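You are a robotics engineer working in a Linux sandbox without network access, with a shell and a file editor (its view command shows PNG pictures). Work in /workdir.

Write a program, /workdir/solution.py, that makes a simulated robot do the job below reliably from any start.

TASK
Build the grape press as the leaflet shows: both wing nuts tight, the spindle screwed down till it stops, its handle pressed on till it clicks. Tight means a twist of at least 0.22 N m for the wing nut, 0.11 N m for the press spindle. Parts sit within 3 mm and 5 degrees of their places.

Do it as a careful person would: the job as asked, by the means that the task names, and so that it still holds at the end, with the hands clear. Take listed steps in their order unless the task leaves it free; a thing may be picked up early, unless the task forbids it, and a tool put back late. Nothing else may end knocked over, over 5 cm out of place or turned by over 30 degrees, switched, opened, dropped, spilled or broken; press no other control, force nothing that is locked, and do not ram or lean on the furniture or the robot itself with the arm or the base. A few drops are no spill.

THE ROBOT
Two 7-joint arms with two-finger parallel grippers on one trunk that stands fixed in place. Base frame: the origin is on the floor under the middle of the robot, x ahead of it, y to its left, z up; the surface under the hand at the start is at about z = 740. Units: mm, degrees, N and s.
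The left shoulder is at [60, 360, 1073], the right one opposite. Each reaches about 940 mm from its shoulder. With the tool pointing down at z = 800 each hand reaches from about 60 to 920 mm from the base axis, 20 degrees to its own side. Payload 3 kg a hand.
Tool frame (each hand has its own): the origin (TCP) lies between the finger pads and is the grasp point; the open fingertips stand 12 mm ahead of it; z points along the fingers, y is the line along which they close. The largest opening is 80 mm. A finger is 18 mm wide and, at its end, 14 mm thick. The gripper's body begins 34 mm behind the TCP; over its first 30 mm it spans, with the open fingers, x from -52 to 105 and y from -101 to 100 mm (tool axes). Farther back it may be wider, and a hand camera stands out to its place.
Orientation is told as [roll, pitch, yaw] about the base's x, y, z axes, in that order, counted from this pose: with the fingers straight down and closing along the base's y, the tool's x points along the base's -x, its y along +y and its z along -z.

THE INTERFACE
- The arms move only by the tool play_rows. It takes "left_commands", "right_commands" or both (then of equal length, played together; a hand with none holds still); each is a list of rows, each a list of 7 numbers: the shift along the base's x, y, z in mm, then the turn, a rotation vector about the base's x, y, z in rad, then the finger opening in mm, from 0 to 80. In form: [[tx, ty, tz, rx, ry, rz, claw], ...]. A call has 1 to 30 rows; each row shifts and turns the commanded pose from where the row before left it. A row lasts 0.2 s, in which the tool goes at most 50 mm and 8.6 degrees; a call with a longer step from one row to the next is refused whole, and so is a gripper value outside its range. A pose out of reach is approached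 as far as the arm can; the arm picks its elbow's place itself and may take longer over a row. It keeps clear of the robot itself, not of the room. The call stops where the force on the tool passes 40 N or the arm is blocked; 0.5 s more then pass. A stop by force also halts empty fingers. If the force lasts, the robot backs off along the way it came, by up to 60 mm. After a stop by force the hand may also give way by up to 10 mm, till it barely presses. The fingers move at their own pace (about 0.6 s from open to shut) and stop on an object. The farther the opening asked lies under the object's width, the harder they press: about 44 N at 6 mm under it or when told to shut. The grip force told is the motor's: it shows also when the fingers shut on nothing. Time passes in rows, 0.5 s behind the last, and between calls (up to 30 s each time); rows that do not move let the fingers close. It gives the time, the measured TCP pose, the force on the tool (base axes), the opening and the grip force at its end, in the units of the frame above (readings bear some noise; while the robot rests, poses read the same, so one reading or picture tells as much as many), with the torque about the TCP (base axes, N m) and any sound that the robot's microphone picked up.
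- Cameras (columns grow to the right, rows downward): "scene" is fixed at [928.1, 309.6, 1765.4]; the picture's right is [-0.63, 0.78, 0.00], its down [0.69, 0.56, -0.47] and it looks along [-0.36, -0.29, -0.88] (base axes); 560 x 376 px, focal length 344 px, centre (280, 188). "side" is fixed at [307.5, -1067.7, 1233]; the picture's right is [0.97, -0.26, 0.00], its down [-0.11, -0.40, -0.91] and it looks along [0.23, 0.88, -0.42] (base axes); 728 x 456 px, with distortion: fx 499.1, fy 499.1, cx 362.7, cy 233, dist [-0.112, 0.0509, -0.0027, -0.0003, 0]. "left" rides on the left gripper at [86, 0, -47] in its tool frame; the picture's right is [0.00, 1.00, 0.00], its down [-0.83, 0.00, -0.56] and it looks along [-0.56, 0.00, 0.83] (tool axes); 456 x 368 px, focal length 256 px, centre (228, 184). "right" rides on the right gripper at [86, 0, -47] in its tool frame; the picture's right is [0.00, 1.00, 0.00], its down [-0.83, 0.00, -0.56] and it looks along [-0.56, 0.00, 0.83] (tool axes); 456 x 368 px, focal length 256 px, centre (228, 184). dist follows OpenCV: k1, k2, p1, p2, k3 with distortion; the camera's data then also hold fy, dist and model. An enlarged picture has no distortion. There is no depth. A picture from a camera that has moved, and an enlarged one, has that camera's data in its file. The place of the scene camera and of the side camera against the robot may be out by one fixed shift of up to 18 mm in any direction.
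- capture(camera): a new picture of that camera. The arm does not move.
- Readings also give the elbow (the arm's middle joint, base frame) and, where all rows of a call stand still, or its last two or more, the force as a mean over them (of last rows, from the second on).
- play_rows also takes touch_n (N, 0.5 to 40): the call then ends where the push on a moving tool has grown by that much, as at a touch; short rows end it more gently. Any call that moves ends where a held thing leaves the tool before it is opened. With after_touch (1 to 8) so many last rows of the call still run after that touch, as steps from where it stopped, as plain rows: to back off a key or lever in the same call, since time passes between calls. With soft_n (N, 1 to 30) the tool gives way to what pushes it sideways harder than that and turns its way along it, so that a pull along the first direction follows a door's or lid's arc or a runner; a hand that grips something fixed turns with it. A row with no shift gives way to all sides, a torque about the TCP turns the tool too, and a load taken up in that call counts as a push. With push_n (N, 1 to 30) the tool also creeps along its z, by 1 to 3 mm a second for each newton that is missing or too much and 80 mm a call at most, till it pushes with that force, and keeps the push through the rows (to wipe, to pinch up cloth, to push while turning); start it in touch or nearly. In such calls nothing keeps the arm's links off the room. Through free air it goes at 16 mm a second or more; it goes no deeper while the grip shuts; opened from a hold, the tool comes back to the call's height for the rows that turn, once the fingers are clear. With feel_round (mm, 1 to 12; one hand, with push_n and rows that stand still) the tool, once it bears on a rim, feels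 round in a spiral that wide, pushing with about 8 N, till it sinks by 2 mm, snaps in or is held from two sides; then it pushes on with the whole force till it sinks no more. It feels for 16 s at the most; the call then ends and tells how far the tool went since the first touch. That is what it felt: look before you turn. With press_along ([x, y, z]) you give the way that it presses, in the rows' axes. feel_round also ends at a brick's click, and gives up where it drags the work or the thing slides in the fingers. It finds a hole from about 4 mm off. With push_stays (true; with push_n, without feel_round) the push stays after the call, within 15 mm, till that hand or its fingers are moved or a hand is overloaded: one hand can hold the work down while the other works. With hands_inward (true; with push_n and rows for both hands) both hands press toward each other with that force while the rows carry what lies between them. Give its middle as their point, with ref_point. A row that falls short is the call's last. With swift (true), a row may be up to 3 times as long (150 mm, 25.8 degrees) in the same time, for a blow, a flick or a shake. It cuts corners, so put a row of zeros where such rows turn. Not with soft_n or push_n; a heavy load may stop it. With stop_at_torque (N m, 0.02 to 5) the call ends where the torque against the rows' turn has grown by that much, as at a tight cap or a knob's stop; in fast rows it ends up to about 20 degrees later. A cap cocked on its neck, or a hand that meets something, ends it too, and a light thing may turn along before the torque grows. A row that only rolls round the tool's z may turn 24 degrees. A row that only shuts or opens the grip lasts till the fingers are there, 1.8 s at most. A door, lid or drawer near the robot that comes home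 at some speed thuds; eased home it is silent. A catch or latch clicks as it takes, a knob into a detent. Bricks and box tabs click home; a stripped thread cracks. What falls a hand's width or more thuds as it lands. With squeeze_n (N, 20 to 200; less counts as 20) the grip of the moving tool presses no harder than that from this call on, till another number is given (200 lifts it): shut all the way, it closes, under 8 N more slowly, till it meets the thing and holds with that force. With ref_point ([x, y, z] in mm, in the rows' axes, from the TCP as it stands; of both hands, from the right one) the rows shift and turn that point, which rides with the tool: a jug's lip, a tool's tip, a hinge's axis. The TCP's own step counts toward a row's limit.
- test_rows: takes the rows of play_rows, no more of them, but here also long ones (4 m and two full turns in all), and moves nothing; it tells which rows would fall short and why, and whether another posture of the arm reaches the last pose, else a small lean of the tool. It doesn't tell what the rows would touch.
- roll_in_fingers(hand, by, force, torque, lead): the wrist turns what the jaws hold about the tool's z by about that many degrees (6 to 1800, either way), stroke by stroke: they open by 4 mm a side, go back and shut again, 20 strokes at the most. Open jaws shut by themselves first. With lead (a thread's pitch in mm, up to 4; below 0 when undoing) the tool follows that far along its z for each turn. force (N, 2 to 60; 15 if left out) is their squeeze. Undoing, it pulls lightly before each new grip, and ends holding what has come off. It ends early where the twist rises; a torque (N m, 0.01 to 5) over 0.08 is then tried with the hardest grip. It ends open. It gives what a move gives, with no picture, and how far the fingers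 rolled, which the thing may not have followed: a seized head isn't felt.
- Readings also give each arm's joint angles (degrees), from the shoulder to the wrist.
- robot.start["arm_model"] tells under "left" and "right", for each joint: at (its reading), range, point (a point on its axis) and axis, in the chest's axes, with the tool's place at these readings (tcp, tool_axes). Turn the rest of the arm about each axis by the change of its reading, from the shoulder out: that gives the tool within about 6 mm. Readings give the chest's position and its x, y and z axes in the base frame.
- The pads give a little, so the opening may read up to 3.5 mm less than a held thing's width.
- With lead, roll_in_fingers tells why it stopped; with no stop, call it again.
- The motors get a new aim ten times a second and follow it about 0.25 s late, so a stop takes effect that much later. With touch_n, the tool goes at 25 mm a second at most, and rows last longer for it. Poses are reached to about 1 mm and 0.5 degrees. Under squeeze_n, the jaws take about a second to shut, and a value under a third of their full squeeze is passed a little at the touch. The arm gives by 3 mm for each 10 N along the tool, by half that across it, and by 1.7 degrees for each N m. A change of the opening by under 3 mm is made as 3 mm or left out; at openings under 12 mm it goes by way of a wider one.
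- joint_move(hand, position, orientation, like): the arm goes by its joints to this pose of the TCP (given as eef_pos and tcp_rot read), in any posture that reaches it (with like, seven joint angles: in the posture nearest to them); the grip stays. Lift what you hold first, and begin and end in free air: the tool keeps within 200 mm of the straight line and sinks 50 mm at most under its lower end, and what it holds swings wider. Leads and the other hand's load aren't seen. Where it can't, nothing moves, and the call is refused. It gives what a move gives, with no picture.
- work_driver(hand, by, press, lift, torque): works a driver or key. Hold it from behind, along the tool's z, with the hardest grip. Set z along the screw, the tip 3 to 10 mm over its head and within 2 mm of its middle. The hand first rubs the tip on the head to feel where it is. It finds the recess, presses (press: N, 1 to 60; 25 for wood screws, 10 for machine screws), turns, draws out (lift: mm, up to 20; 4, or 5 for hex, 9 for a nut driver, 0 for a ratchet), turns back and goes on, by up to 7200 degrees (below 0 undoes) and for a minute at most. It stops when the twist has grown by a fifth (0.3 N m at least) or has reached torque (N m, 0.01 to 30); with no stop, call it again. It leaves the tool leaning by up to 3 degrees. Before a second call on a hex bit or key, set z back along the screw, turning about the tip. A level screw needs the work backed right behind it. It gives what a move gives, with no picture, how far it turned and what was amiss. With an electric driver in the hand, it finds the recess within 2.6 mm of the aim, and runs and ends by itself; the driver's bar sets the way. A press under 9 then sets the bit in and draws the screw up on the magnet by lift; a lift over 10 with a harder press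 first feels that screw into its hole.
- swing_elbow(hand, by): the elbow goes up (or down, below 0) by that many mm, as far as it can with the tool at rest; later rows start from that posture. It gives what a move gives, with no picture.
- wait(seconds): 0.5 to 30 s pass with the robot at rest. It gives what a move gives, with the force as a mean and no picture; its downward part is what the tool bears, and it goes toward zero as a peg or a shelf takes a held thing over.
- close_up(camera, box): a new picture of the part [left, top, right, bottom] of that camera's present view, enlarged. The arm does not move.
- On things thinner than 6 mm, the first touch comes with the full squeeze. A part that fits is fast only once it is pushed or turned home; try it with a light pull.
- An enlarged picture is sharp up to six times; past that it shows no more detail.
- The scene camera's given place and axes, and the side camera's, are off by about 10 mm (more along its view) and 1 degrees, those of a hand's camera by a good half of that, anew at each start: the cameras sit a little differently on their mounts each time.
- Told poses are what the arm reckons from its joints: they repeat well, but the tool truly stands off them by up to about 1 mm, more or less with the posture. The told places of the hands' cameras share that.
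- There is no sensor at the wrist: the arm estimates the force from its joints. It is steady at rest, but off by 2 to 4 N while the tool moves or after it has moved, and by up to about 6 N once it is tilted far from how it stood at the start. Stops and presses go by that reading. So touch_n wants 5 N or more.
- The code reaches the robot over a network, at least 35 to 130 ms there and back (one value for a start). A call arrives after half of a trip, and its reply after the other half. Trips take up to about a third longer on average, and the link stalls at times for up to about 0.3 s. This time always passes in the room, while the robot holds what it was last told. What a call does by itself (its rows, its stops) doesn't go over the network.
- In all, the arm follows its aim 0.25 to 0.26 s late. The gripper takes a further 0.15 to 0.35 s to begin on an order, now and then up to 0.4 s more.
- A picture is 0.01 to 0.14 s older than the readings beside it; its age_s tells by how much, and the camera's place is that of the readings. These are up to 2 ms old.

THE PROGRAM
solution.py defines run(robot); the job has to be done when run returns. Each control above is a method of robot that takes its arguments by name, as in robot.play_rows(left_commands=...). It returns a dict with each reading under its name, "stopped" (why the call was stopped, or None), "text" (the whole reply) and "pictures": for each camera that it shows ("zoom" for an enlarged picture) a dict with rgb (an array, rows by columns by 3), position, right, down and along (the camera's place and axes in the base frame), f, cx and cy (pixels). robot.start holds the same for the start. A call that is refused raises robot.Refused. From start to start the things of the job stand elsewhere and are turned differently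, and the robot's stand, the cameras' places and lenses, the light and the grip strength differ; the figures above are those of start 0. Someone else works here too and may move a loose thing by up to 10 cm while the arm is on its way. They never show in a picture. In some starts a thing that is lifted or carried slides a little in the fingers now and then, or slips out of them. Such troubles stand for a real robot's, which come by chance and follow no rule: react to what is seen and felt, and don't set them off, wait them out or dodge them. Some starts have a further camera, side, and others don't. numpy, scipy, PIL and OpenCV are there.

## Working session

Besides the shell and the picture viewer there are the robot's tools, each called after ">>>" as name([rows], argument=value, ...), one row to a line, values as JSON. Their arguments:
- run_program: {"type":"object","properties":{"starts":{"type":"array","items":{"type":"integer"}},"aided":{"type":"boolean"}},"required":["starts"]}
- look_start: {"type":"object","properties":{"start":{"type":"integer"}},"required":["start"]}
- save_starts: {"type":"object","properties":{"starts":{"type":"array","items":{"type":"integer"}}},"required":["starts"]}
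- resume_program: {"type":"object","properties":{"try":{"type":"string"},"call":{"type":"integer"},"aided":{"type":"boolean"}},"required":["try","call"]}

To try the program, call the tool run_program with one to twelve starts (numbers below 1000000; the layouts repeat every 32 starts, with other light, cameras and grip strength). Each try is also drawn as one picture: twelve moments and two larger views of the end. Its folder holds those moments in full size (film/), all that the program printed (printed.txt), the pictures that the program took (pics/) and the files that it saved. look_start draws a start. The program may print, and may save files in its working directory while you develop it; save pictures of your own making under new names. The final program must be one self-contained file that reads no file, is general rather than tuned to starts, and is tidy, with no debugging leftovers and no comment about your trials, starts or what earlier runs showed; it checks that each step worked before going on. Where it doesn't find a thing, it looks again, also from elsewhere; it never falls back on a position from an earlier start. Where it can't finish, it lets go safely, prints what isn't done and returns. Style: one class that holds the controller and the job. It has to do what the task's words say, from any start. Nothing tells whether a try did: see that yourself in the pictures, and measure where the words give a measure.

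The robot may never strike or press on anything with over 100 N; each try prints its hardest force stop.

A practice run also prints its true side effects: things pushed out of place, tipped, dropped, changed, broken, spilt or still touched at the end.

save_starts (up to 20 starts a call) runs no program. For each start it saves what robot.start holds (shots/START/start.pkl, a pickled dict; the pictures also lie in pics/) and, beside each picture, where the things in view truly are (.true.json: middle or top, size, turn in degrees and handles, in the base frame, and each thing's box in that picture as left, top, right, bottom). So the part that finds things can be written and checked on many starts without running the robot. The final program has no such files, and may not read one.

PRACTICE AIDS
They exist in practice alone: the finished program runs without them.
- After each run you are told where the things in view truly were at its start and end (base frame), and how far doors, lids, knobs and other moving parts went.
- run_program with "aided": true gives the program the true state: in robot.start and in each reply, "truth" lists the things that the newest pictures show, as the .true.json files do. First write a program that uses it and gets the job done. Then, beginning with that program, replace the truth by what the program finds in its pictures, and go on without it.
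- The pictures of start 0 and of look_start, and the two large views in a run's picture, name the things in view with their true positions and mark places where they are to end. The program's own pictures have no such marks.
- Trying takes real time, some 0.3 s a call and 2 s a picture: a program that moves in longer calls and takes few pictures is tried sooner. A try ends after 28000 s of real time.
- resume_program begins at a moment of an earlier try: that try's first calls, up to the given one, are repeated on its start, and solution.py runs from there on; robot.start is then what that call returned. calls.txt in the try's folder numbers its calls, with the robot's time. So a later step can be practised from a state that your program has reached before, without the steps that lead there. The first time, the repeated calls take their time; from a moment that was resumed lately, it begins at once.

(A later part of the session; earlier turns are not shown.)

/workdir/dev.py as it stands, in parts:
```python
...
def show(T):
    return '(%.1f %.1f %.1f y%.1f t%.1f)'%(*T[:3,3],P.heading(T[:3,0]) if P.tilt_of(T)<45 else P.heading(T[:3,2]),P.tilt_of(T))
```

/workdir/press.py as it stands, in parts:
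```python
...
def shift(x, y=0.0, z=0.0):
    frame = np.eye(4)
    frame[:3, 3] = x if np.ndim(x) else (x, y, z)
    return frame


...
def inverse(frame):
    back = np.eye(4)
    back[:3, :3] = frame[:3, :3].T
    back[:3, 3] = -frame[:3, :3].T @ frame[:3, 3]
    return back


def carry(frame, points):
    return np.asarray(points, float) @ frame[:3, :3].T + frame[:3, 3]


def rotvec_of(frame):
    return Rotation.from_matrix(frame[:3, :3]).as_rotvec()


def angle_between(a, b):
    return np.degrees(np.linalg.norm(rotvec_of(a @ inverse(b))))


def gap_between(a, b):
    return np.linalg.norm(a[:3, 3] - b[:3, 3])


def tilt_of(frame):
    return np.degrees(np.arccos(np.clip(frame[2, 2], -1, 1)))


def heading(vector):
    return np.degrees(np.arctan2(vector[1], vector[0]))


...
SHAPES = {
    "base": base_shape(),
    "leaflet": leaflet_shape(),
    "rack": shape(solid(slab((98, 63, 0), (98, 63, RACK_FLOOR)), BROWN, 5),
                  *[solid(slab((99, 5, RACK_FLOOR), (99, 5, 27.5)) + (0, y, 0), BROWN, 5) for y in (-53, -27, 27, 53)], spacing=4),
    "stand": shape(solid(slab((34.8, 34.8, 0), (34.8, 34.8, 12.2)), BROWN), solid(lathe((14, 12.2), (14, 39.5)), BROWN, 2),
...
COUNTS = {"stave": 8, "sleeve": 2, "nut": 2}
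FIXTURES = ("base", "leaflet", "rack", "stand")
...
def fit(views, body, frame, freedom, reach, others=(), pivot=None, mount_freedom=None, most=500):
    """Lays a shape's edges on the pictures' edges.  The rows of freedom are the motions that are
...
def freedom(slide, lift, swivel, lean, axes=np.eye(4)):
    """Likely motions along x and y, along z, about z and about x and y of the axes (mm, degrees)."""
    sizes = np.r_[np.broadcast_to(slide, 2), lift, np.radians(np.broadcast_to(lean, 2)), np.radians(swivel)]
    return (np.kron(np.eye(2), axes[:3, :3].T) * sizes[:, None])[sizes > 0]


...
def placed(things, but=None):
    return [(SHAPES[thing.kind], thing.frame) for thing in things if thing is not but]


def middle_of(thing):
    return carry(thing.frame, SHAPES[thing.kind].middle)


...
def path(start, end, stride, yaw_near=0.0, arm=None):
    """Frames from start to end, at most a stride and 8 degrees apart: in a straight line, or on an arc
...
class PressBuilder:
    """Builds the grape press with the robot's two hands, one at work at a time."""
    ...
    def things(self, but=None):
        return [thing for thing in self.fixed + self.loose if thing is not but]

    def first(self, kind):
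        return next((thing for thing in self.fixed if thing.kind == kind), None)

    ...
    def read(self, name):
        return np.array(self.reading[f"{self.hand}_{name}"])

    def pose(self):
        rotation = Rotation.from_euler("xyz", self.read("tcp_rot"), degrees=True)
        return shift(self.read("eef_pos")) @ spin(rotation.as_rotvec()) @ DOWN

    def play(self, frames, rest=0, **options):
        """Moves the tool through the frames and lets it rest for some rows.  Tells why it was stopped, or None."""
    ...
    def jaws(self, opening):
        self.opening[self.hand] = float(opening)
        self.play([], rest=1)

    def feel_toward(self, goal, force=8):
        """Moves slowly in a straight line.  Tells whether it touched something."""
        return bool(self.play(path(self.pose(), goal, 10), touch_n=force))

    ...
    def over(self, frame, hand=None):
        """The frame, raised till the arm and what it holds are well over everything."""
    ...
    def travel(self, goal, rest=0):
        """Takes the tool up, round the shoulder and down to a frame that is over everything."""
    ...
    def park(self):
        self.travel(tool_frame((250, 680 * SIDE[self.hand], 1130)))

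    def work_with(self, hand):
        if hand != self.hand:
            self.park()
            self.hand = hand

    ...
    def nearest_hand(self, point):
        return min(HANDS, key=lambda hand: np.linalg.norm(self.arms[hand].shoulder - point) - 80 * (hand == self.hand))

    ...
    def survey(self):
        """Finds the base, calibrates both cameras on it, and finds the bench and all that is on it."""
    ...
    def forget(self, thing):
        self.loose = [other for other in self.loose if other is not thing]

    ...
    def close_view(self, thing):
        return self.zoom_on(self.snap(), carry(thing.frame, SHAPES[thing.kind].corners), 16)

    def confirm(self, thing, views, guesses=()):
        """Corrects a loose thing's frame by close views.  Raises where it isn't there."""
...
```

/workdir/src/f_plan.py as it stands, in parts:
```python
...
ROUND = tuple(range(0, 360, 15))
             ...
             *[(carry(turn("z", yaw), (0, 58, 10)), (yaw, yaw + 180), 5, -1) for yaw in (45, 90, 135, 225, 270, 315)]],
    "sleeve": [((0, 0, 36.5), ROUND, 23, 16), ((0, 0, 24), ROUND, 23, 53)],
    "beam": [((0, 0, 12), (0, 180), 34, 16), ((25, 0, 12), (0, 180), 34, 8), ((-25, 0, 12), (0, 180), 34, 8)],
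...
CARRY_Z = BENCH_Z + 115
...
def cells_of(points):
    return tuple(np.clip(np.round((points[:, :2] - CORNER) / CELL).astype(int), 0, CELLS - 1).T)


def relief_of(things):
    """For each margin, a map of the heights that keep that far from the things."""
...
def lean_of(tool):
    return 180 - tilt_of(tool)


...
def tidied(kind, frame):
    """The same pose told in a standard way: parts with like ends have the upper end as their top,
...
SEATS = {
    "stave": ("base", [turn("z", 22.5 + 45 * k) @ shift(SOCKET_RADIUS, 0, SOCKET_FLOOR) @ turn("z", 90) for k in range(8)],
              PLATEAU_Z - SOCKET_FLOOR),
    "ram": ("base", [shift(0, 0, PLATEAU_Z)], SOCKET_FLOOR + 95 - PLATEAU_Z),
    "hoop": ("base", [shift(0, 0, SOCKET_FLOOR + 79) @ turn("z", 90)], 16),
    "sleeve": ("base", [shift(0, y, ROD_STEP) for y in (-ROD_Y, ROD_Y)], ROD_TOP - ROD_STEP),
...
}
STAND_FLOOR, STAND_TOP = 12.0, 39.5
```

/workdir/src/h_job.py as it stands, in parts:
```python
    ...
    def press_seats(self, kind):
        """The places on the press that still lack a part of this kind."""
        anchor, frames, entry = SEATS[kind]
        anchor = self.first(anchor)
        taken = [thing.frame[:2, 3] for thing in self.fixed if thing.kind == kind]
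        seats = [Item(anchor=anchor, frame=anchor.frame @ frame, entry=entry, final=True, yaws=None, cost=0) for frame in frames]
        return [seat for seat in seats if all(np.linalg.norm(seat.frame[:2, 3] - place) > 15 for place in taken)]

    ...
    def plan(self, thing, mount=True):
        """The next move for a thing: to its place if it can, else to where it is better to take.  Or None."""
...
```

```bash
cd /workdir; python - <<'E'
s=open('src/f_plan.py').read()
s=s.replace('((0, 0, 36.5), ROUND, 23, 16), ((0, 0, 24), ROUND, 23, 53)','((0, 0, 32), ROUND, 23, 53), ((0, 0, 22), ROUND, 23, -1)')
s=s.replace('STAND_FLOOR, STAND_TOP = 12.0, 39.5\n','STAND_FLOOR, STAND_TOP = 12.0, 39.5\n# A sleeve is let go this far over its place, before the rod meets the palm.\nLET_GO = {"sleeve": 6.5}\n')
open('src/f_plan.py','w').write(s)
s=open('src/h_job.py').read()
s=s.replace('''        seats = [Item(anchor=anchor, frame=anchor.frame @ frame, entry=entry, final=True, yaws=None, cost=0) for frame in frames]
''','''        drop = LET_GO.get(kind, 0)
        seats = [Item(anchor=anchor, frame=anchor.frame @ frame @ shift(0, 0, drop), entry=entry - drop, final=True, yaws=None, cost=0)
                 for frame in frames]
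''')
open('src/h_job.py','w').write(s)
E
cat > tmp/plan1.py <<'E'
from loadS import *
class R: pass
def make(n):
    r=R(); r.start=pickle.load(open(f'/workdir/shots/{n}/start.pkl','rb'))
    j=PressBuilder(r); things,j.bench=pickle.load(open(f'/workdir/data/found{n}.pkl','rb'))
    b=np.reshape(j.bench,(-1,2)); j.bench=np.array([b.min(0),b.max(0)])
    for t in things: t.frame=tidied(t.kind,t.frame); t.resting=getattr(t,'resting',True)
    j.fixed=[t for t in things if t.kind in FIXTURES]; j.loose=[t for t in things if t.kind not in FIXTURES]; j.lowest=CARRY_Z
    return j
def draw(j,name,mark=None):
    r=relief_of(j.things())[0]; im=cv2.applyColorMap(np.uint8(np.clip((r-740)*1.3,0,255)),cv2.COLORMAP_TURBO)
    if mark is not None: c=cells_of(middle_of(mark)[None]); cv2.circle(im,(int(c[1][0]),int(c[0][0])),20,(255,255,255),1)
    lo,hi=np.array(cells_of(j.bench)).T
    cv2.imwrite(name,im[lo[0]:hi[0],lo[1]:hi[1]][::-1,::-1])
if __name__=='__main__':
  for n in map(int,sys.argv[1:]):
    j=make(n); out=[]; T=time.time()
    for kind in SEATS:
        for _ in range(COUNTS.get(kind,1)):
            c=sorted([t for t in j.loose if t.kind==kind],key=lambda t:(tilt_of(t.frame)>20,j.nearest_hand(middle_of(t))!=j.hand))
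            if not c: break
            thing=next((t for t in c if (m:=j.plan(t)) and m.seat.final),None) or next((t for t in c if j.plan(t)),c[0])
            s=kind[:3]
            for k in range(4):
                t=time.time(); m=j.plan(thing); t=time.time()-t
                if not m: s+=' NONE'+show(inverse(j.first('base').frame)@thing.frame); draw(j,f'none{n}{kind}.png',thing); break
                j.hand=m.hand
                s+=' %s%d/%d'%(m.hand[0].upper(),lean_of(thing.frame@m.grip.frame),lean_of(m.goal@m.grip.frame))+('c%d'%m.cost if m.cost>15 else '')+('(%.0fs)'%t if t>2 else '')
                thing.frame=tidied(kind,m.goal); thing.resting=True
                if m.seat.final: break
            j.forget(thing); j.fixed.append(thing)
            if kind=='nut': thing.frame=shift(0,0,-14.5)@thing.frame
            if kind=='sleeve': thing.frame=shift(0,0,-6.5)@thing.frame
            if kind=='spindle': thing.frame=shift(0,0,-28.8)@thing.frame
            if s[5:] not in('0/0','7/7','14/14','15/15'): out.append(s)
    print(n,'%.0fs'%(time.time()-T),'; '.join(out),flush=True)
E
cd tmp; (OMP_NUM_THREADS=1 python plan1.py 0 1 2 3 4 5 6 7 8 9 10 11 > a.txt 2>&1 &) ; OMP_NUM_THREADS=1 python plan1.py 12 14 15 17 18 19 22 25 26 27 28 30 > b.txt 2>&1; sleep 15; cat a.txt b.txt
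```

```text
0 15s sle L22/22c16(2s); sle R30/30c18; nut R37/37c28 R0/0; spi R50/52 R0/0
1 30s sta R18/60c33 R7/7; sle L7/7(6s); sle R0/0(3s); nut L7/7 L0/0; spi R30/52c18 R0/0
2 21s sta NONE(-141.1 240.3 14.2 y-99.1 t90.1); sle R15/15(3s); sle R7/7(3s); nut R0/0 R7/7; spi R20/20c15 R0/0 R23/59 R0/0; han NONE(-109.5 -105.7 -0.4 y-89.5 t0.0)
3 33s sta L0/0 L0/0 L0/0 L0/0; sle L0/0(7s); sle NONE(129.8 27.8 -0.3 y-0.0 t0.0); spi NONE(99.6 -429.3 3.6 y133.3 t68.8)
4 28s sta L7/7 L7/7; sle R6/7(3s); sle L0/0(5s); spi NONE(101.3 -23.8 3.4 y-87.7 t82.2); han R14/14 R0/0
5 30s sta L7/7c17 R7/7; sta R0/0 R0/0 R0/0 R0/0; sle R44/45; sle R0/0(5s); nut R7/7c19 R0/0; nut NONE(193.6 -69.9 -0.3 y122.9 t0.0); spi R23/59 R0/0
6 26s sta L7/7c17; sle R2/0(3s); sle L15/15(5s); nut L15/15 L0/0; spi L11/29 L0/0 R30/52 R0/0
7 18s sta NONE(101.8 59.8 6.2 y4.4 t90.0); sle L37/37c20; sle R0/0(4s); spi R23/59 R0/0
8 34s sta L30/30c20 L7/7; sta L22/22 L7/7; sle L22/22c17(3s); sle R0/0(3s); spi R23/59 R0/0
9 27s sle R0/0(5s); sle NONE(107.2 21.1 -0.0 y-0.0 t0.0); nut R7/7 R0/0; spi R53/29 R0/0
10 30s sta R37/52c24 R7/7; sle R0/0(4s); sle R0/0(4s); bea NONE(-105.8 27.7 -0.0 y91.1 t0.0); spi L30/52 NONE(27.7 -385.7 12.0 y-0.1 t0.0); han L14/14 L0/0 L0/0 L0/0
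11 36s sta L30/59c22 L7/7; sta L30/60c22 L7/7; sle L0/0(4s); sle L60/59c26 L0/0(3s); nut L7/7c17 L0/0; nut L0/0 L0/0; spi R23/59 R0/0
12 20s sta R7/7c15; sta L0/0c15 L37/52c20 L7/7; sle R0/0(4s); sle R0/0(3s); spi R38/59c15 R0/0
14 29s sta L7/7c18 L7/7; sta NONE(56.7 340.7 14.9 y-151.2 t96.4); sle R0/0(4s); sle R0/0(2s); nut NONE(-24.7 -144.0 -0.7 y-88.7 t0.0); spi R23/59c19 R0/0
15 34s sta L0/0 L7/7; sle L0/0(7s); sle L14/14(4s); spi R9/59 R0/0
17 41s sta R0/0 R7/7; sta NONE(-127.0 336.4 5.9 y-178.2 t90.0); sle L7/7(8s); sle R15/15(5s); nut L30/30 L0/0; spi L38/45c15 L0/0
18 30s sta L7/7c15; sle L7/7(7s); sle R0/0(4s); nut L15/15c22 R0/0; spi R49/52 R0/0; han R1/0
19 47s sta R30/30c15 R7/7; sta R0/0 R7/7; sle L0/0(9s); sle R0/0(4s); spi R9/14 R23/59 R0/0
22 22s sta L0/0c20 L37/52c21 L7/7; sle R0/0(4s); sle R30/30c20; nut R0/0 R0/0; nut NONE(220.1 -107.7 -1.2 y101.6 t0.0); spi R5/14 R6/6 R23/59 R0/0
25 24s sle R7/7(3s); sle L45/45c24; nut R15/15 R0/0; nut L7/7c16 L0/0; spi R23/59c15 R0/0
26 29s sta L0/0 L7/7; sta NONE(-110.6 156.0 6.7 y-87.4 t90.0); sle L0/0(6s); sle L0/0(3s); spi R2/0 R0/0 R0/0 R0/0; han NONE(-122.5 -11.6 -0.3 y119.5 t0.0)
27 23s sta L22/22c21 L7/7; sta L0/0c19 L37/52c19 L7/7; sle L22/22; sle L0/0(3s); nut L0/0 L0/0; spi R23/59c15 R0/0
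28 21s sta R14/14c17; sle R0/0(5s); sle R0/0(3s); nut L7/7 L0/0; spi L1/6 R27/59c21 R0/0
30 18s sle L0/0(4s); sle NONE(157.4 2.6 -0.4 y-0.0 t0.0); spi R1/0 R27/60c19 R0/0
```

```bash
cd /workdir/tmp; python - <<'E'
import cv2,glob,numpy as np,re
fs=sorted(glob.glob('none*.png'),key=lambda f:int(re.findall(r'\d+',f)[0]))
ims=[]
for f in fs:
    im=cv2.resize(cv2.imread(f),(400,230),interpolation=cv2.INTER_AREA); cv2.putText(im,f[4:-4],(2,222),0,.5,(255,255,255),1); ims.append(im)
while len(ims)%4: ims.append(ims[0]*0)
cv2.imwrite('m.png',np.vstack([np.hstack(ims[i:i+4]) for i in range(0,len(ims),4)]))
E
```

```text
(no output)
```

View /workdir/tmp/m.png

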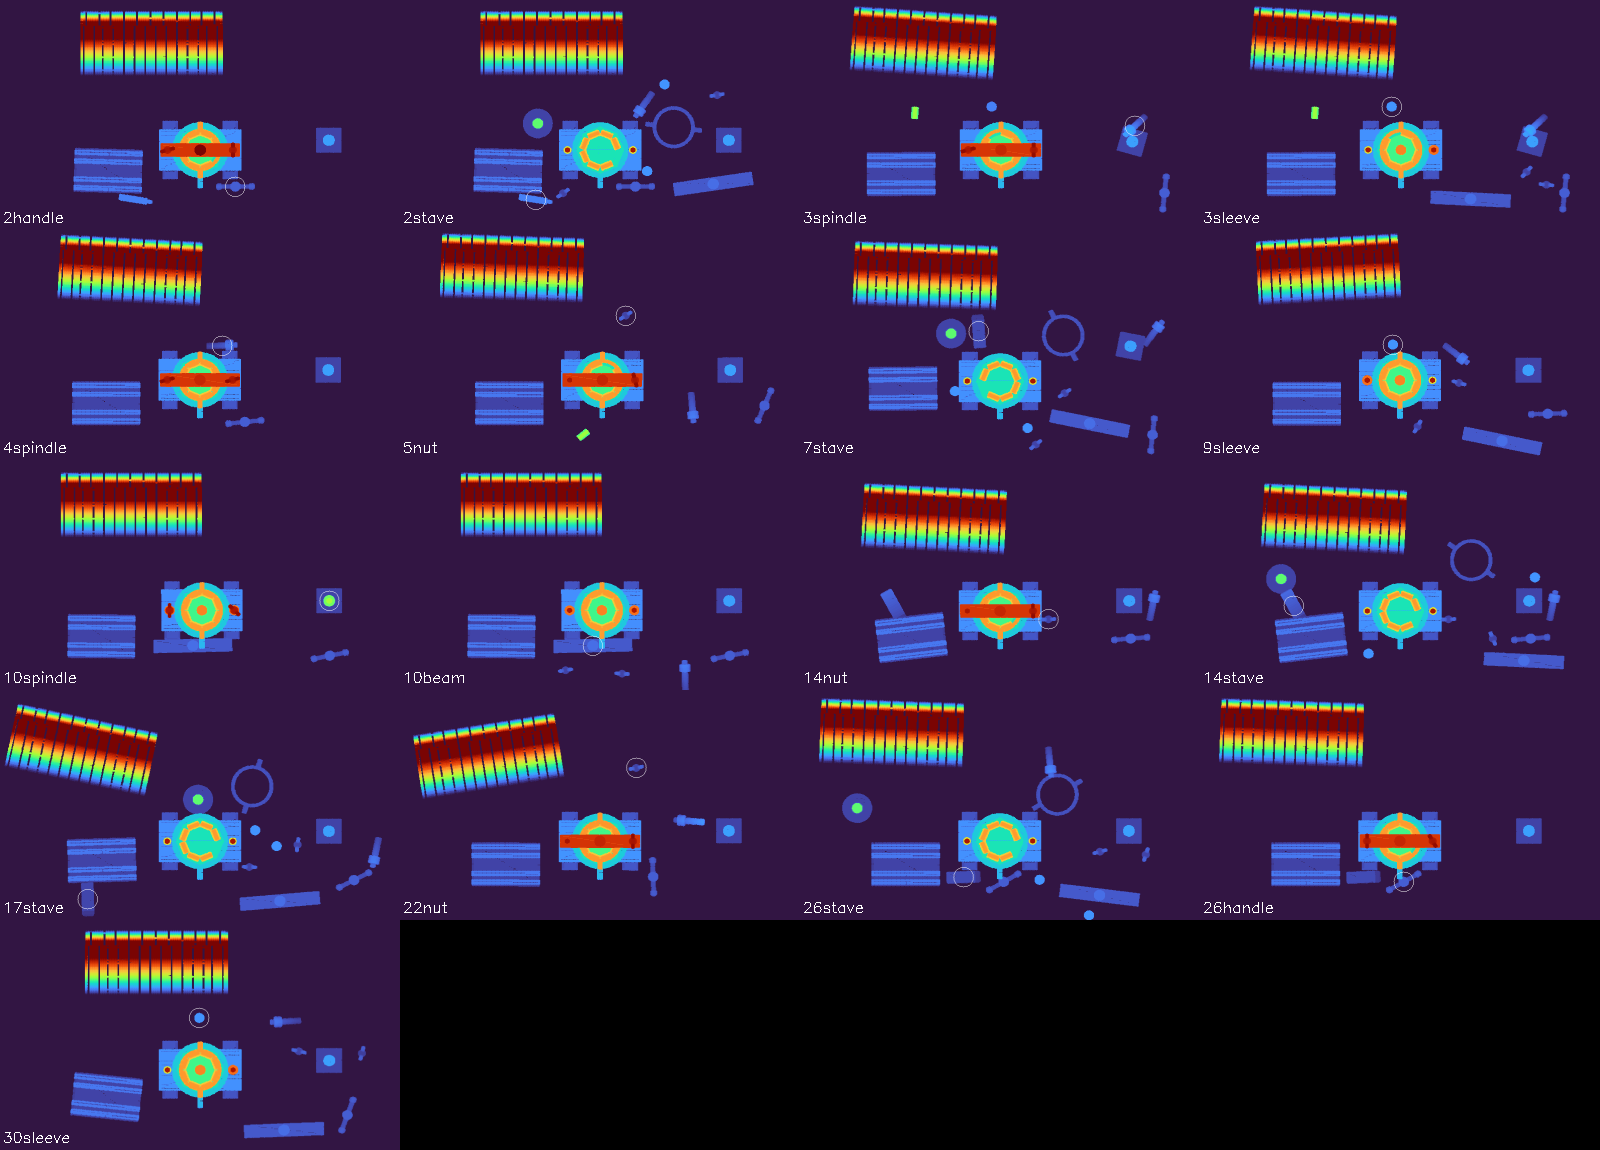

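```bash
cd /workdir; cat > src/i_handle.py <<'E'

    # Handling.

    def grips(self, width):
        return -4.5 < self.read("finger_gap") - width < 2.5

    def check_hold(self):
        """Measures how the held thing sits in the fingers."""
        held, tool = self.held, self.pose()
        held.frame = tool @ inverse(held.grip.frame)
        if not self.grips(held.grip.width):
            raise RuntimeError(f"the {held.kind} has slipped")
        view = self.close_view(held)
        seen = fit([view], SHAPES[held.kind], held.frame, freedom((3, 0.4), 3, 1, (1, 5), tool), 7, placed(self.things(held)), tool[:3, 3])
        self.keep("hold", [view], held, seen)  #D
        self.note(f"hold {held.kind} {seen.score:.2f} len {seen.length:.0f} {delta(held.frame, seen.frame, tool)} gap {self.read('finger_gap')}")  #D
        if seen.score > 0.25:
            held.frame, held.grip.frame = seen.frame, inverse(seen.frame) @ tool

    def pick(self, thing, move):
        """Takes a thing up.  Tells False where a last look shows that it needs another plan."""
        self.work_with(move.hand)
        self.opening[self.hand] = move.grip.opening
        planned = thing.frame
        self.travel(self.over(planned @ move.grip.frame), rest=3)
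        self.confirm(thing, [self.close_view(thing)])
        tool = thing.frame @ move.grip.frame
        if gap_between(tool, planned @ move.grip.frame) > 3 or angle_between(thing.frame, planned) > 5:
            return False
        self.play(path(self.pose(), shift(0, 0, self.pose()[2, 3] - tool[2, 3]) @ tool, 10))
        if self.feel_toward(tool):
            if self.pose()[2, 3] - tool[2, 3] > 3:
                raise RuntimeError(f"something is in the way to the {thing.kind}")
            self.play([shift(0, 0, 1.5) @ self.pose()])
        self.jaws(0)
        self.held, thing.grip = thing, Item(**vars(move.grip))
        thing.grip.frame = thing.grip.frame @ shift(carry(inverse(tool), self.pose()[:3, 3]) * (1, 0, 1))
        if not self.grips(move.grip.width):
            raise RuntimeError(f"the fingers missed the {thing.kind}")
        self.play(path(self.pose(), self.over(tool), 20), rest=3)
        self.check_hold()
        return True

    def sight_seat(self, move):
        """The frame that the held thing is to get, as the camera sees it from close by."""
        anchor = move.seat.anchor
        view = self.close_view(anchor)
        others = placed(self.things(anchor))
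        seen = fit([view], SHAPES[anchor.kind], anchor.frame, freedom(1.5, 1, 0.5, 0), 4, others)
        self.keep("seat", [view], anchor, seen)  #D
        self.note(f"seat {anchor.kind} {seen.score:.2f} len {seen.length:.0f} {delta(anchor.frame, seen.frame)}")  #D
        return seen.frame @ inverse(anchor.frame) @ move.goal if seen.score > 0.3 else move.goal

    def carry_to(self, move):
        """Brings the held thing to just over its seat, and gives the frame that it is to get."""
        above = shift(0, 0, move.seat.entry + 8)
        self.travel(self.over(above @ move.goal @ self.held.grip.frame))
        self.feel_toward(above @ move.goal @ self.held.grip.frame)
        self.play([], rest=2)
        self.check_hold()
        goal = self.sight_seat(move) if move.seat.anchor else move.goal
        self.play(path(self.pose(), above @ goal @ self.held.grip.frame, 10), rest=1)
        return goal

    def let_go(self):
        held = self.held
        held.frame = tidied(held.kind, self.pose() @ inverse(held.grip.frame))
        self.jaws(held.grip.width + 9)
        self.held = None

    def lift_off(self):
        self.play(path(self.pose(), self.over(self.pose()), 15), rest=3)

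    def put(self, move):
        thing = self.held
        goal = self.carry_to(move)
        tool = goal @ thing.grip.frame
        touched = self.feel_toward(shift(0, 0, 0 if thing.kind in LET_GO and move.seat.final else -8) @ tool, 7)
        self.note(f"put {thing.kind} touched {touched} {delta(tool, self.pose())} F {self.read('force')}")  #D
        self.let_go()
        self.lift_off()
        self.confirm_seated(thing, move)

    def confirm_seated(self, thing, move):
        view = self.close_view(thing)
        goal = shift(0, 0, -LET_GO.get(thing.kind, 0) * move.seat.final) @ move.goal
        seen = fit([view], SHAPES[thing.kind], goal, freedom(2, 2, 2, 2), 5, placed(self.things(thing)))
        self.keep("seated", [view], thing, seen)  #D
        self.note(f"seated {thing.kind} {seen.score:.2f} len {seen.length:.0f} {delta(goal, seen.frame)}")  #D
        thing.frame, thing.resting = tidied(thing.kind, goal), move.seat.anchor is None
        if move.seat.final:
            self.forget(thing)
            self.fixed.append(thing)

    def mount_one(self, kind):
        for _ in range(6):
            options = sorted((thing for thing in self.loose if thing.kind == kind),
                             key=lambda thing: (tilt_of(thing.frame) > 20, self.nearest_hand(middle_of(thing)) != self.hand))
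            thing, move = next((thing, move) for thing in options if (move := self.plan(thing)))
            self.note(f"plan {kind} {move.hand} lean {lean_of(thing.frame @ move.grip.frame):.0f}/{lean_of(move.goal @ move.grip.frame):.0f} to {show(move.goal)} cost {move.cost:.0f}")  #D
            if self.pick(thing, move):
                self.put(move)
                if move.seat.final:
                    return
E
cat > src/z_dev.py <<'E'


import pickle, os, time, traceback  #D
def show(T): return '(%.1f %.1f %.1f y%.1f t%.1f)' % (*T[:3, 3], heading(T[:3, 0]) if tilt_of(T) < 45 else heading(T[:3, 2]), tilt_of(T))  #D
def delta(a, b, axes=None):  #D
    R = np.eye(3) if axes is None else axes[:3, :3]; p = a[:3, 3] if axes is None else axes[:3, 3]; D = b @ inverse(a)  #D
    return 'd[%.1f %.1f %.1f|%.1f %.1f %.1f]' % (*((carry(D, p) - p) @ R), *(np.degrees(rotvec_of(D)) @ R))  #D
def _note(self, s):  #D
    with open('log.txt', 'a') as f: f.write('%d %.0f %s\n' % (getattr(self, 'calls', 0), self.reading['clock'], s))  #D
def _trace(self, control, arguments, reply):  #D
    self.calls = getattr(self, 'calls', 0) + 1  #D
    if control in ('capture', 'close_up'): return  #D
    a = {k: (len(v) if k.endswith('commands') else v) for k, v in arguments.items()}  #D
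    with open('trace.txt', 'a') as f: f.write('%d %.1f %s %s | %s %s F%s T%s gap %s J%s | %s\n' % (self.calls, self.reading['clock'], control, a, self.read('eef_pos').tolist(), self.read('tcp_rot').tolist(), self.read('force').tolist(), self.read('ft_torque').tolist(), self.read('finger_gap'), self.read('joint angles').round().astype(int).tolist(), reply.get('stopped')))  #D
    with open('text.txt', 'a') as f: f.write('== %d\n%s\n' % (self.calls, '\n'.join(l for l in reply['text'].split('\n') if not l.startswith(('left_', 'right_', 'chest', 'clock')))))  #D
def _keep(self, name, views, *more):  #D
    os.makedirs('kept', exist_ok=True); pickle.dump((views, more, self.things()), open('kept/%d_%s.pkl' % (self.calls, name), 'wb'))  #D
def _save(self):  #D
    os.makedirs('state', exist_ok=True); self.note('STATE')  #D
    pickle.dump({k: v for k, v in vars(self).items() if k not in ('robot', 'mapped', 'reading')} | {'reading': {k: v for k, v in self.reading.items() if k != 'pictures'}, 'mapped': None}, open('state/%d.pkl' % self.calls, 'wb'))  #D
def resumed(robot, tr, call):  #D
    j = PressBuilder.__new__(PressBuilder); j.__dict__.update(pickle.load(open(f'/workdir/runs/{tr}/state/{call}.pkl', 'rb'))); j.robot = robot; j.reading.update(robot.start); return j  #D
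PressBuilder.note, PressBuilder.trace, PressBuilder.keep, PressBuilder.save = _note, _trace, _keep, _save  #D
E
cat > solution.py <<'E'
import sys,os; sys.path.insert(0,'/workdir')
os.environ['OMP_NUM_THREADS']='1'
from press import *
def run(robot):
    j=PressBuilder(robot)
    try:
        j.survey(); j.save()
        for kind in ['stave']*8+['ram','hoop','sleeve','sleeve','beam']:
            j.mount_one(kind); j.save()
        j.park()
    except Exception: j.note(traceback.format_exc()); print(traceback.format_exc()[-300:])
E
python -c "import dev"
```

```text
(no output)
```

>>> run_program(starts=[8,25,6])

```text
start 8: the program ran to its end; ended at 666 s after 483 calls; force stops 0; side effects: none; picture: runs/012_start8/film.png
truly, at the start (base frame, mm): oak stave middle [370.0, -36.0, 787.0], turned 166.0 degrees; oak stave middle [415.0, 33.0, 787.0], turned 72.0 degrees; oak stave middle [435.0, -54.0, 787.0], turned -158.0 degrees; oak stave middle [343.0, 185.0, 787.0], turned 1.0 degrees; oak stave middle [612.0, 206.0, 787.0], turned -170.0 degrees; oak stave middle [505.0, 36.0, 787.0], turned 38.0 degrees; oak stave middle [369.0, 330.0, 787.0], turned -158.0 degrees; oak stave middle [642.0, 249.0, 787.0], turned -22.0 degrees; wooden ram middle [643.0, 99.0, 781.0], turned 175.0 degrees; iron hoop middle [754.0, -164.0, 748.0], turned 168.0 degrees; spacer sleeve middle [466.0, -499.0, 758.0], turned 139.0 degrees; spacer sleeve middle [441.0, -150.0, 758.0], turned 0.0 degrees; oak crossbeam middle [355.0, -313.0, 752.0], turned 80.0 degrees; wing nut middle [568.0, -566.0, 750.0], turned -81.0 degrees; wing nut middle [337.0, -121.0, 750.0], turned 79.0 degrees; press spindle middle [681.0, -476.0, 751.0], turned -28.0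 degrees
truly, at the end (base frame, mm): oak stave middle [491.0, -119.0, 829.0], turned 113.0 degrees; oak stave middle [583.0, -81.0, 829.0], turned 113.0 degrees; oak stave middle [556.0, -54.0, 829.0], turned 158.0 degrees; oak stave middle [491.0, -81.0, 829.0], turned -113.0 degrees; oak stave middle [583.0, -119.0, 830.0], turned -112.0 degrees; oak stave middle [556.0, -146.0, 829.0], turned -156.0 degrees; oak stave middle [518.0, -147.0, 829.0], turned 158.0 degrees; oak stave middle [518.0, -54.0, 829.0], turned -157.0 degrees; wooden ram middle [536.0, -100.0, 845.0], turned 25.0 degrees; iron hoop middle [536.0, -100.0, 869.0], turned -90.0 degrees; spacer sleeve middle [393.0, -100.0, 751.0], turned 24.0 degrees; spacer sleeve middle [537.0, -198.0, 873.0], turned -142.0 degrees; oak crossbeam middle [538.0, -100.0, 899.0], turned 90.0 degrees; wing nut middle [568.0, -566.0, 750.0], turned -81.0 degrees; wing nut middle [337.0, -121.0, 750.0], turned 79.0 degrees; press spindle middle [681.0, -476.0, 751.0], turned -28.0 degrees

start 25: the program ran to its end; ended at 579 s after 449 calls; force stops 0; side effects: none; picture: runs/012_start25/film.png
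truly, at the start (base frame, mm): oak stave middle [628.0, 386.0, 787.0], turned 62.0 degrees; oak stave middle [682.0, 176.0, 787.0], turned -115.0 degrees; oak stave middle [367.0, 222.0, 787.0], turned 94.0 degrees; oak stave middle [765.0, 189.0, 787.0], turned -124.0 degrees; oak stave middle [685.0, 388.0, 787.0], turned -3.0 degrees; oak stave middle [431.0, 191.0, 787.0], turned -74.0 degrees; oak stave middle [378.0, 163.0, 787.0], turned 43.0 degrees; oak stave middle [415.0, 324.0, 787.0], turned 90.0 degrees; wooden ram middle [459.0, 101.0, 781.0], turned -106.0 degrees; iron hoop middle [650.0, -185.0, 748.0], turned -1.0 degrees; spacer sleeve middle [475.0, -39.0, 758.0], turned 149.0 degrees; spacer sleeve middle [496.0, 8.0, 758.0], turned -10.0 degrees; oak crossbeam middle [475.0, -349.0, 752.0], turned 62.0 degrees; wing nut middle [728.0, 20.0, 750.0], turned 22.0 degrees; wing nut middle [832.0, -44.0, 750.0], turned -59.0 degrees; press spindle middle [636.0, -193.0, 751.0], turned 66.0 degrees
truly, at the end (base frame, mm): oak stave middle [633.0, 31.0, 829.0], turned 67.0 degrees; oak stave middle [541.0, 30.0, 830.0], turned -67.0 degrees; oak stave middle [367.0, 222.0, 787.0], turned 94.0 degrees; oak stave middle [606.0, 96.0, 829.0], turned -23.0 degrees; oak stave middle [568.0, 96.0, 829.0], turned 23.0 degrees; oak stave middle [633.0, 69.0, 829.0], turned -67.0 degrees; oak stave middle [606.0, 4.0, 829.0], turned -157.0 degrees; oak stave middle [541.0, 69.0, 829.0], turned 68.0 degrees; wooden ram middle [587.0, 50.0, 845.0], turned 105.0 degrees; iron hoop middle [587.0, 50.0, 869.0], turned -90.0 degrees; spacer sleeve middle [587.0, 148.0, 873.0], turned -49.0 degrees; spacer sleeve middle [586.0, -48.0, 873.0], turned -9.0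 degrees; oak crossbeam middle [587.0, 49.0, 903.0], turned 90.0 degrees; wing nut middle [728.0, 20.0, 750.0], turned 22.0 degrees; wing nut middle [832.0, -44.0, 750.0], turned -59.0 degrees; press spindle middle [636.0, -193.0, 751.0], turned 66.0 degrees

start 6: the program ran to its end; ended at 473 s after 347 calls; force stops 2, the hardest at 55 N; side effects: gp ram is still touched; picture: runs/012_start6/film.png
truly, at the start (base frame, mm): oak stave middle [220.0, 180.0, 787.0], turned 4.0 degrees; oak stave middle [426.0, 153.0, 787.0], turned -129.0 degrees; oak stave middle [473.0, 201.0, 787.0], turned 139.0 degrees; oak stave middle [538.0, 151.0, 787.0], turned -43.0 degrees; oak stave middle [450.0, 331.0, 787.0], turned -14.0 degrees; oak stave middle [484.0, 404.0, 787.0], turned 149.0 degrees; oak stave middle [282.0, 334.0, 787.0], turned 77.0 degrees; oak stave middle [243.0, -77.0, 787.0], turned 114.0 degrees; wooden ram middle [332.0, -32.0, 781.0], turned 64.0 degrees; iron hoop middle [644.0, -110.0, 748.0], turned -14.0 degrees; spacer sleeve middle [402.0, -392.0, 758.0], turned 138.0 degrees; spacer sleeve middle [605.0, -324.0, 758.0], turned -61.0 degrees; oak crossbeam middle [262.0, -270.0, 752.0], turned -90.0 degrees; wing nut middle [212.0, -225.0, 750.0], turned -103.0 degrees; wing nut middle [416.0, -208.0, 750.0], turned 77.0 degrees; press spindle middle [561.0, -195.0, 758.0], turned 24.0 degrees
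truly, at the end (base frame, mm): oak stave middle [483.0, 19.0, 829.0], turned 112.0 degrees; oak stave middle [391.0, -20.0, 829.0], turned 112.0 degrees; oak stave middle [391.0, 19.0, 829.0], turned 68.0 degrees; oak stave middle [418.0, -46.0, 829.0], turned 158.0 degrees; oak stave middle [456.0, -47.0, 829.0], turned -158.0 degrees; oak stave middle [418.0, 46.0, 829.0], turned 23.0 degrees; oak stave middle [456.0, 46.0, 829.0], turned 157.0 degrees; oak stave middle [483.0, -19.0, 829.0], turned 67.0 degrees; wooden ram middle [330.0, -28.0, 800.0], turned 63.0 degrees; iron hoop middle [644.0, -110.0, 748.0], turned -14.0 degrees; spacer sleeve middle [402.0, -392.0, 758.0], turned 138.0 degrees; spacer sleeve middle [605.0, -324.0, 758.0], turned -61.0 degrees; oak crossbeam middle [262.0, -270.0, 752.0], turned -90.0 degrees; wing nut middle [212.0, -225.0, 750.0], turned -103.0 degrees; wing nut middle [416.0, -208.0, 750.0], turned 77.0 degrees; press spindle middle [561.0, -195.0, 758.0], turned 24.0 degrees
^^^^^^^^^^^^^^^^^^^^
  File "/workdir/press.py", line 1120, in travel
    raise RuntimeError(stopped or "the arm fell short")
RuntimeError: stopped in row 3 (left hand): the force on the tool passed its limit at 55 N (the readings are from after the stop); the commanded pose is now the measured one
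```

```bash
cd /workdir/runs; grep -v "found\|STATE" 012_start8/log.txt | cut -c1-150 | tail -62
```

```text
284 341 plan stave left lean 30/30 to (551.2 378.8 740.0 y-87.8 t0.0) cost 22
288 354 confirm stave 0.75 (505.2 35.8 740.0 y38.0 t0.0) -> (504.3 34.9 740.0 y38.4 t0.0) 1
294 362 hold stave 0.71 len 242 d[0.3 -0.0 -0.2|0.2 0.2 -0.0] gap 30.1
299 375 hold stave 0.79 len 243 d[0.2 0.3 0.2|-0.2 0.5 0.1] gap 30.1
301 377 put stave touched True d[-0.1 0.3 -0.2|0.2 0.4 -0.5] F [0.3 1.3 1.4]
305 381 seated stave 0.81 len 289 d[-1.1 0.5 -0.3|0.2 -0.1 -0.1]
305 381 plan stave left lean 7/7 to (518.0 -54.1 784.0 y-157.5 t0.0) cost 8
308 387 confirm stave 0.65 (642.0 249.0 740.0 y-22.6 t0.0) -> (641.7 248.3 740.0 y-22.3 t0.0) 1
314 394 hold stave 0.68 len 236 d[0.0 -0.4 -0.2|-0.3 -0.4 -0.5] gap 14.0
319 405 hold stave 0.63 len 197 d[0.3 0.6 -0.2|0.1 0.4 0.6] gap 14.0
320 405 seat base 0.60 len 1752 d[-0.3 -0.2 0.5|0.0 0.0 -0.1]
322 408 put stave touched True d[-0.1 -0.1 -2.3|0.1 0.1 0.1] F [-0.4 -0.8  1.4]
326 411 seated stave 0.61 len 198 d[0.6 0.1 -0.9|0.0 -0.0 0.4]
326 411 plan stave left lean 8/8 to (556.4 -146.4 784.0 y-157.5 t0.0) cost 10
329 417 confirm stave 0.54 (551.2 378.8 740.0 y-87.8 t0.0) -> (550.0 378.4 740.0 y-87.9 t0.0) 1
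335 424 hold stave 0.72 len 225 d[0.5 -0.1 -0.3|-0.0 -0.2 -0.2] gap 14.0
340 434 hold stave 0.57 len 179 d[0.4 0.5 0.1|-0.0 -0.0 0.8] gap 14.0
341 434 seat base 0.53 len 1159 d[-0.3 -0.3 0.4|0.0 0.0 -0.1]
343 437 put stave touched True d[-0.2 -0.3 -2.4|0.1 -0.1 0.4] F [-0.4 -1.7  1. ]
347 440 seated stave 0.59 len 179 d[0.2 -0.1 -1.4|-0.1 -0.1 1.2]
347 440 plan stave right lean 8/8 to (518.1 -146.4 784.0 y-22.5 t0.0) cost 12
353 460 confirm stave 0.71 (368.8 330.0 740.0 y22.2 t0.0) -> (369.3 330.1 740.0 y21.9 t0.0) 1
359 468 hold stave 0.78 len 225 d[0.1 -0.0 -0.3|-0.0 -0.1 -0.0] gap 14.0
364 478 hold stave 0.70 len 179 d[0.1 0.2 -0.1|0.0 0.1 0.1] gap 14.0
365 478 seat base 0.74 len 1048 d[0.0 0.2 0.3|0.0 0.0 0.1]
367 481 put stave touched True d[-0.0 0.0 -2.4|0.0 0.0 0.3] F [1.9 1.6 0. ]
371 484 seated stave 0.75 len 180 d[-0.6 0.1 -1.6|-0.0 -0.1 0.4]
371 484 plan ram right lean 0/0 to (537.2 -100.2 803.7 y-150.0 t0.0) cost 3
375 495 confirm ram 0.59 (642.6 98.9 740.0 y0.0 t0.0) -> (642.7 98.8 740.0 y1.1 t0.0) 1
381 502 hold ram 0.62 len 543 d[-0.0 0.3 -0.8|0.1 0.4 -0.0] gap 21.7
386 510 hold ram 0.64 len 543 d[-0.1 -0.4 0.4|0.1 0.0 -0.0] gap 21.7
387 510 seat base 0.77 len 993 d[-0.0 0.1 -0.0|0.0 0.0 0.0]
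389 515 put ram touched True d[-1.6 0.0 0.5|0.4 -0.1 -0.1] F [ 2.4  1.  -1.6]
393 518 seated ram 0.69 len 395 d[-1.5 -0.2 0.7|-0.2 0.0 0.2]
393 518 plan hoop right lean 7/7 to (537.2 -100.2 863.0 y-90.0 t0.0) cost 5
396 522 confirm hoop 0.87 (754.1 -164.4 740.0 y167.7 t0.0) -> (754.1 -164.2 740.0 y167.7 t0.0) 1
402 532 hold hoop 0.86 len 187 d[-0.3 -0.3 -0.3|0.0 0.3 0.0] gap 7.7
407 538 hold hoop 0.82 len 186 d[-0.1 0.3 -0.1|0.0 0.1 -0.1] gap 7.7
408 538 seat base 0.70 len 1948 d[-0.4 -0.2 0.6|0.0 0.0 -0.1]
410 541 put hoop touched True d[0.9 -0.1 -2.6|0.2 0.2 -0.2] F [ 2.1  2.2 -2.7]
414 544 seated hoop 0.69 len 389 d[-0.5 -0.2 -2.1|-0.1 -0.1 -0.4]
414 544 plan sleeve left lean 23/23 to (537.2 -198.2 861.0 y-150.0 t0.0) cost 17
419 562 confirm sleeve 0.54 (441.8 -150.1 740.0 y-0.0 t0.0) -> (441.8 -150.7 740.0 y-0.5 t0.0) 1
425 572 hold sleeve 0.48 len 176 d[-2.5 -0.0 3.2|0.4 3.0 -0.2] gap 22.4
430 580 hold sleeve 0.45 len 174 d[-3.8 0.1 2.8|-0.1 5.7 0.0] gap 22.4
432 580 seat base 0.51 len 559 d[-0.0 -0.0 0.2|0.0 0.0 -0.1]
434 583 put sleeve touched True d[-1.0 -0.4 49.5|0.1 0.2 -0.0] F [ 1.2 -1.2 -0.4]
438 586 seated sleeve 0.00 len 0 d[-0.0 0.0 -0.0|0.0 0.0 0.0]
438 586 plan sleeve right lean 0/0 to (537.2 -2.2 861.0 y0.0 t0.0) cost 12
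443 601 confirm sleeve 0.52 (466.4 -498.8 740.0 y0.0 t0.0) -> (465.9 -498.8 740.0 y-0.2 t0.0) 1
449 610 hold sleeve 0.31 len 169 d[-3.9 0.3 4.1|-0.4 4.3 0.1] gap 22.0
454 616 hold sleeve 0.42 len 178 d[-4.6 -0.1 3.0|-0.0 1.0 0.1] gap 22.0
456 616 seat base 0.69 len 964 d[0.1 0.1 0.4|0.0 0.0 -0.0]
458 619 put sleeve touched True d[0.1 0.5 54.6|-0.1 0.0 0.3] F [1.8 1.  0. ]
462 621 seated sleeve 0.00 len 52 d[0.0 0.0 0.0|0.0 0.0 0.0]
462 621 plan beam left lean 0/0 to (537.2 -100.2 890.5 y-90.0 t0.0) cost 2
467 638 confirm beam 0.53 (355.8 -313.1 740.0 y-100.4 t0.0) -> (355.9 -313.1 740.0 y-100.4 t0.0) 1
472 648 hold beam 0.71 len 322 d[0.2 -0.1 -0.3|0.1 -0.7 -0.2] gap 33.9
476 653 hold beam 0.71 len 321 d[-0.2 0.4 0.1|-0.0 0.2 0.1] gap 33.9
477 653 seat base 0.50 len 194 d[0.4 -0.2 0.3|0.0 0.0 -0.1]
479 656 put beam touched True d[-0.1 -0.3 -1.5|-0.4 0.2 -0.3] F [ 1.9 -0.8 -0.6]
482 659 seated beam 0.65 len 477 d[0.3 -0.2 -3.1|-2.5 0.7 -0.0]
```

```bash
cd /workdir/runs; grep -v "found\|STATE" 012_start6/log.txt | cut -c1-150 | tail -22; tail -8 012_start6/trace.txt | cut -c1-330; echo; grep "plan\|put" 012_start25/log.txt | cut -c1-130
```

```text
331 451 seat base 0.64 len 1100 d[0.5 -0.2 0.6|0.0 0.0 -0.1]
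333 454 put stave touched True d[-0.1 -0.5 -2.0|-0.1 -0.1 0.0] F [ 0.1 -1.5  1.4]
337 458 seated stave 0.60 len 197 d[1.0 -0.3 -0.9|0.2 0.2 0.3]
337 458 plan ram left lean 15/15 to (436.2 -0.0 803.7 y119.9 t0.0) cost 12
340 465 confirm ram 0.62 (330.7 -32.5 740.0 y0.0 t0.0) -> (330.5 -32.4 740.0 y0.9 t0.0) 1
346 471 hold ram 0.65 len 502 d[0.3 -0.8 1.7|1.1 0.1 -0.3] gap 21.9
347 473 Traceback (most recent call last):
  File "solution.py", line 9, in run
    j.mount_one(kind); j.save()
    ~~~~~~~~~~~^^^^^^
  File "/workdir/press.py", line 1512, in mount_one
    self.put(move)
    ~~~~~~~~^^^^^^
  File "/workdir/press.py", line 1486, in put
    goal = self.carry_to(move)
  File "/workdir/press.py", line 1467, in carry_to
    self.travel(self.over(above @ move.goal @ self.held.grip.frame))
    ~~~~~~~~~~~^^^^^^^^^^^^^^^^^^^^^^^^^^^^^^^^^^^^^^^^^^^^^^^^^^^^^
  File "/workdir/press.py", line 1120, in travel
    raise RuntimeError(stopped or "the arm fell short")
RuntimeError: stopped in row 3 (left hand): the force on the tool passed its limit at 55 N (the readings are from after the stop); the commanded pose 

334 455.6 play_rows {'left_commands': 1} | [416.8, 45.7, 851.6] [0.3, 7.9, -157.3] F[0.4, -2.6, 0.3] T[-0.12, 0.14, -0.09] gap 23.0 J[18, 12, 22, 143, -29, 24, -92] | None
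335 457.6 play_rows {'left_commands': 7} | [416.9, 45.6, 900.7] [0.3, 7.9, -157.3] F[0.0, -1.8, -1.0] T[0.2, 0.1, -0.11] gap 23.0 J[16, 4, 26, 144, -18, 30, -100] | None
338 464.7 play_rows {'left_commands': 28} | [330.0, -32.5, 868.7] [-0.2, -15.1, 14.8] F[0.9, -1.5, 1.4] T[0.04, 0.14, -0.05] gap 38.1 J[33, 10, 23, 143, -40, 29, 105] | None
341 465.7 play_rows {'left_commands': 1} | [330.0, -32.5, 868.8] [-0.2, -15.2, 15.2] F[1.0, -1.5, 1.3] T[0.09, 0.17, 0.01] gap 38.1 J[33, 10, 23, 143, -39, 29, 106] | None
342 468.8 play_rows {'left_commands': 7, 'touch_n': 8} | [330.2, -32.7, 806.0] [0.3, -14.7, 15.1] F[0.0, -0.9, 1.7] T[-0.35, -0.07, 0.06] gap 38.1 J[37, 20, 17, 139, -52, 25, 116] | None
343 470.0 play_rows {'left_commands': 1} | [330.3, -32.6, 805.6] [0.4, -14.7, 15.1] F[0.0, -0.9, 1.4] T[-0.33, -0.07, 0.06] gap 21.9 J[37, 20, 17, 139, -52, 25, 116] | None
344 471.4 play_rows {'left_commands': 11} | [329.8, -28.3, 825.5] [-0.8, -14.1, 15.3] F[0.3, -1.9, -2.8] T[-0.09, 0.16, 0.04] gap 21.9 J[35, 16, 19, 142, -49, 24, 113] | stopped in row 4 (left hand): the force on the tool passed its limit at 53 N (the readings are from after the stop); the commanded pose is now the measured one
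347 472.7 play_rows {'left_commands': 30} | [329.1, -26.7, 826.3] [-2.3, -13.3, 15.7] F[1.1, -1.7, -3.5] T[-0.49, -0.06, -0.26] gap 21.9 J[35, 16, 18, 143, -49, 22, 113] | stopped in row 3 (left hand): the force on the tool passed its limit at 55 N (the readings are from after the stop); the commanded pose is now the measured on

154 125 plan stave left lean 0/0 to (541.3 31.0 784.0 y112.5 t0.0) cost 8
158 162 plan stave left lean 0/0 to (541.3 31.0 784.0 y112.5 t0.0) cost 3
161 165 plan stave left lean 0/0 to (541.3 31.0 784.0 y112.5 t0.0) cost 6
164 167 plan stave left lean 0/0 to (541.3 31.0 784.0 y112.5 t0.0) cost 3
167 169 plan stave left lean 0/0 to (541.3 31.0 784.0 y112.5 t0.0) cost 6
170 171 plan stave left lean 0/0 to (541.3 31.0 784.0 y112.5 t0.0) cost 3
173 173 plan stave left lean 0/0 to (541.3 31.0 784.0 y112.5 t0.0) cost 6
176 175 plan stave left lean 0/0 to (541.3 31.0 784.0 y112.5 t0.0) cost 3
179 177 plan stave left lean 0/0 to (541.3 31.0 784.0 y112.5 t0.0) cost 6
182 179 plan stave left lean 0/0 to (541.3 31.0 784.0 y112.5 t0.0) cost 3
185 181 plan stave left lean 0/0 to (541.3 31.0 784.0 y112.5 t0.0) cost 6
202 202 put stave touched True d[-0.4 -0.5 -2.0|0.0 -0.1 0.1] F [0.1 1.6 2.7]
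206 205 plan stave right lean 0/0 to (633.7 69.2 784.0 y-67.5 t0.0) cost 9
225 240 put stave touched True d[0.1 -0.3 -1.7|-0.1 -0.0 0.3] F [0.9 0.6 1. ]
229 243 plan stave right lean 0/0 to (541.3 69.2 784.0 y-112.5 t0.0) cost 3
246 266 put stave touched True d[0.8 -0.4 16.5|0.0 0.4 -0.3] F [ 0.1  0.2 -1.2]
250 269 plan stave left lean 0/0 to (633.7 31.0 784.0 y-112.5 t0.0) cost 8
268 302 put stave touched True d[0.5 0.1 -2.2|0.1 0.5 -0.4] F [-1.2  0.3  3.1]
272 305 plan stave left lean 8/8 to (606.7 96.3 784.0 y157.5 t0.0) cost 14
290 337 put stave touched True d[0.4 0.5 -2.3|-0.1 0.1 -0.2] F [0.7 0.2 2.4]
294 340 plan stave left lean 8/8 to (568.4 96.3 784.0 y-157.5 t0.0) cost 8
312 369 put stave touched True d[0.2 -0.1 -2.1|-0.2 -0.2 -0.1] F [0.3 0.2 1.3]
316 372 plan stave right lean 8/8 to (606.7 3.9 784.0 y22.5 t0.0) cost 13
336 409 put stave touched True d[-0.1 -0.0 16.8|0.0 -0.3 -0.1] F [-2.2 -0.9 -1.3]
340 412 plan ram right lean 0/0 to (587.5 50.1 803.7 y-150.0 t0.0) cost 3
358 440 put ram touched True d[0.2 0.4 -0.0|0.0 -0.2 0.1] F [-1.6 -1.4  0.4]
362 443 plan hoop right lean 8/8 to (587.5 50.1 863.0 y90.0 t0.0) cost 5
379 468 put hoop touched True d[0.5 0.1 -2.4|-0.0 -0.1 -0.2] F [-1.   0.5 -2. ]
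383 471 plan sleeve right lean 8/8 to (587.5 148.1 861.0 y-165.0 t0.0) cost 9
401 499 put sleeve touched True d[-1.4 -0.5 49.9|0.1 -0.1 0.3] F [-1.1  0.6  0. ]
405 502 plan sleeve left lean 45/45 to (587.5 -47.9 861.0 y-0.0 t0.0) cost 25
425 536 put sleeve touched False d[-0.5 0.0 -0.2|0.0 0.2 -0.3] F [-2.  -1.8  2. ]
429 539 plan beam right lean 0/0 to (587.5 50.1 890.5 y90.0 t0.0) cost 6
445 570 put beam touched True d[0.5 0.3 17.2|-0.1 -0.2 -0.0] F [-1.1 -0.6 -1.2]
```

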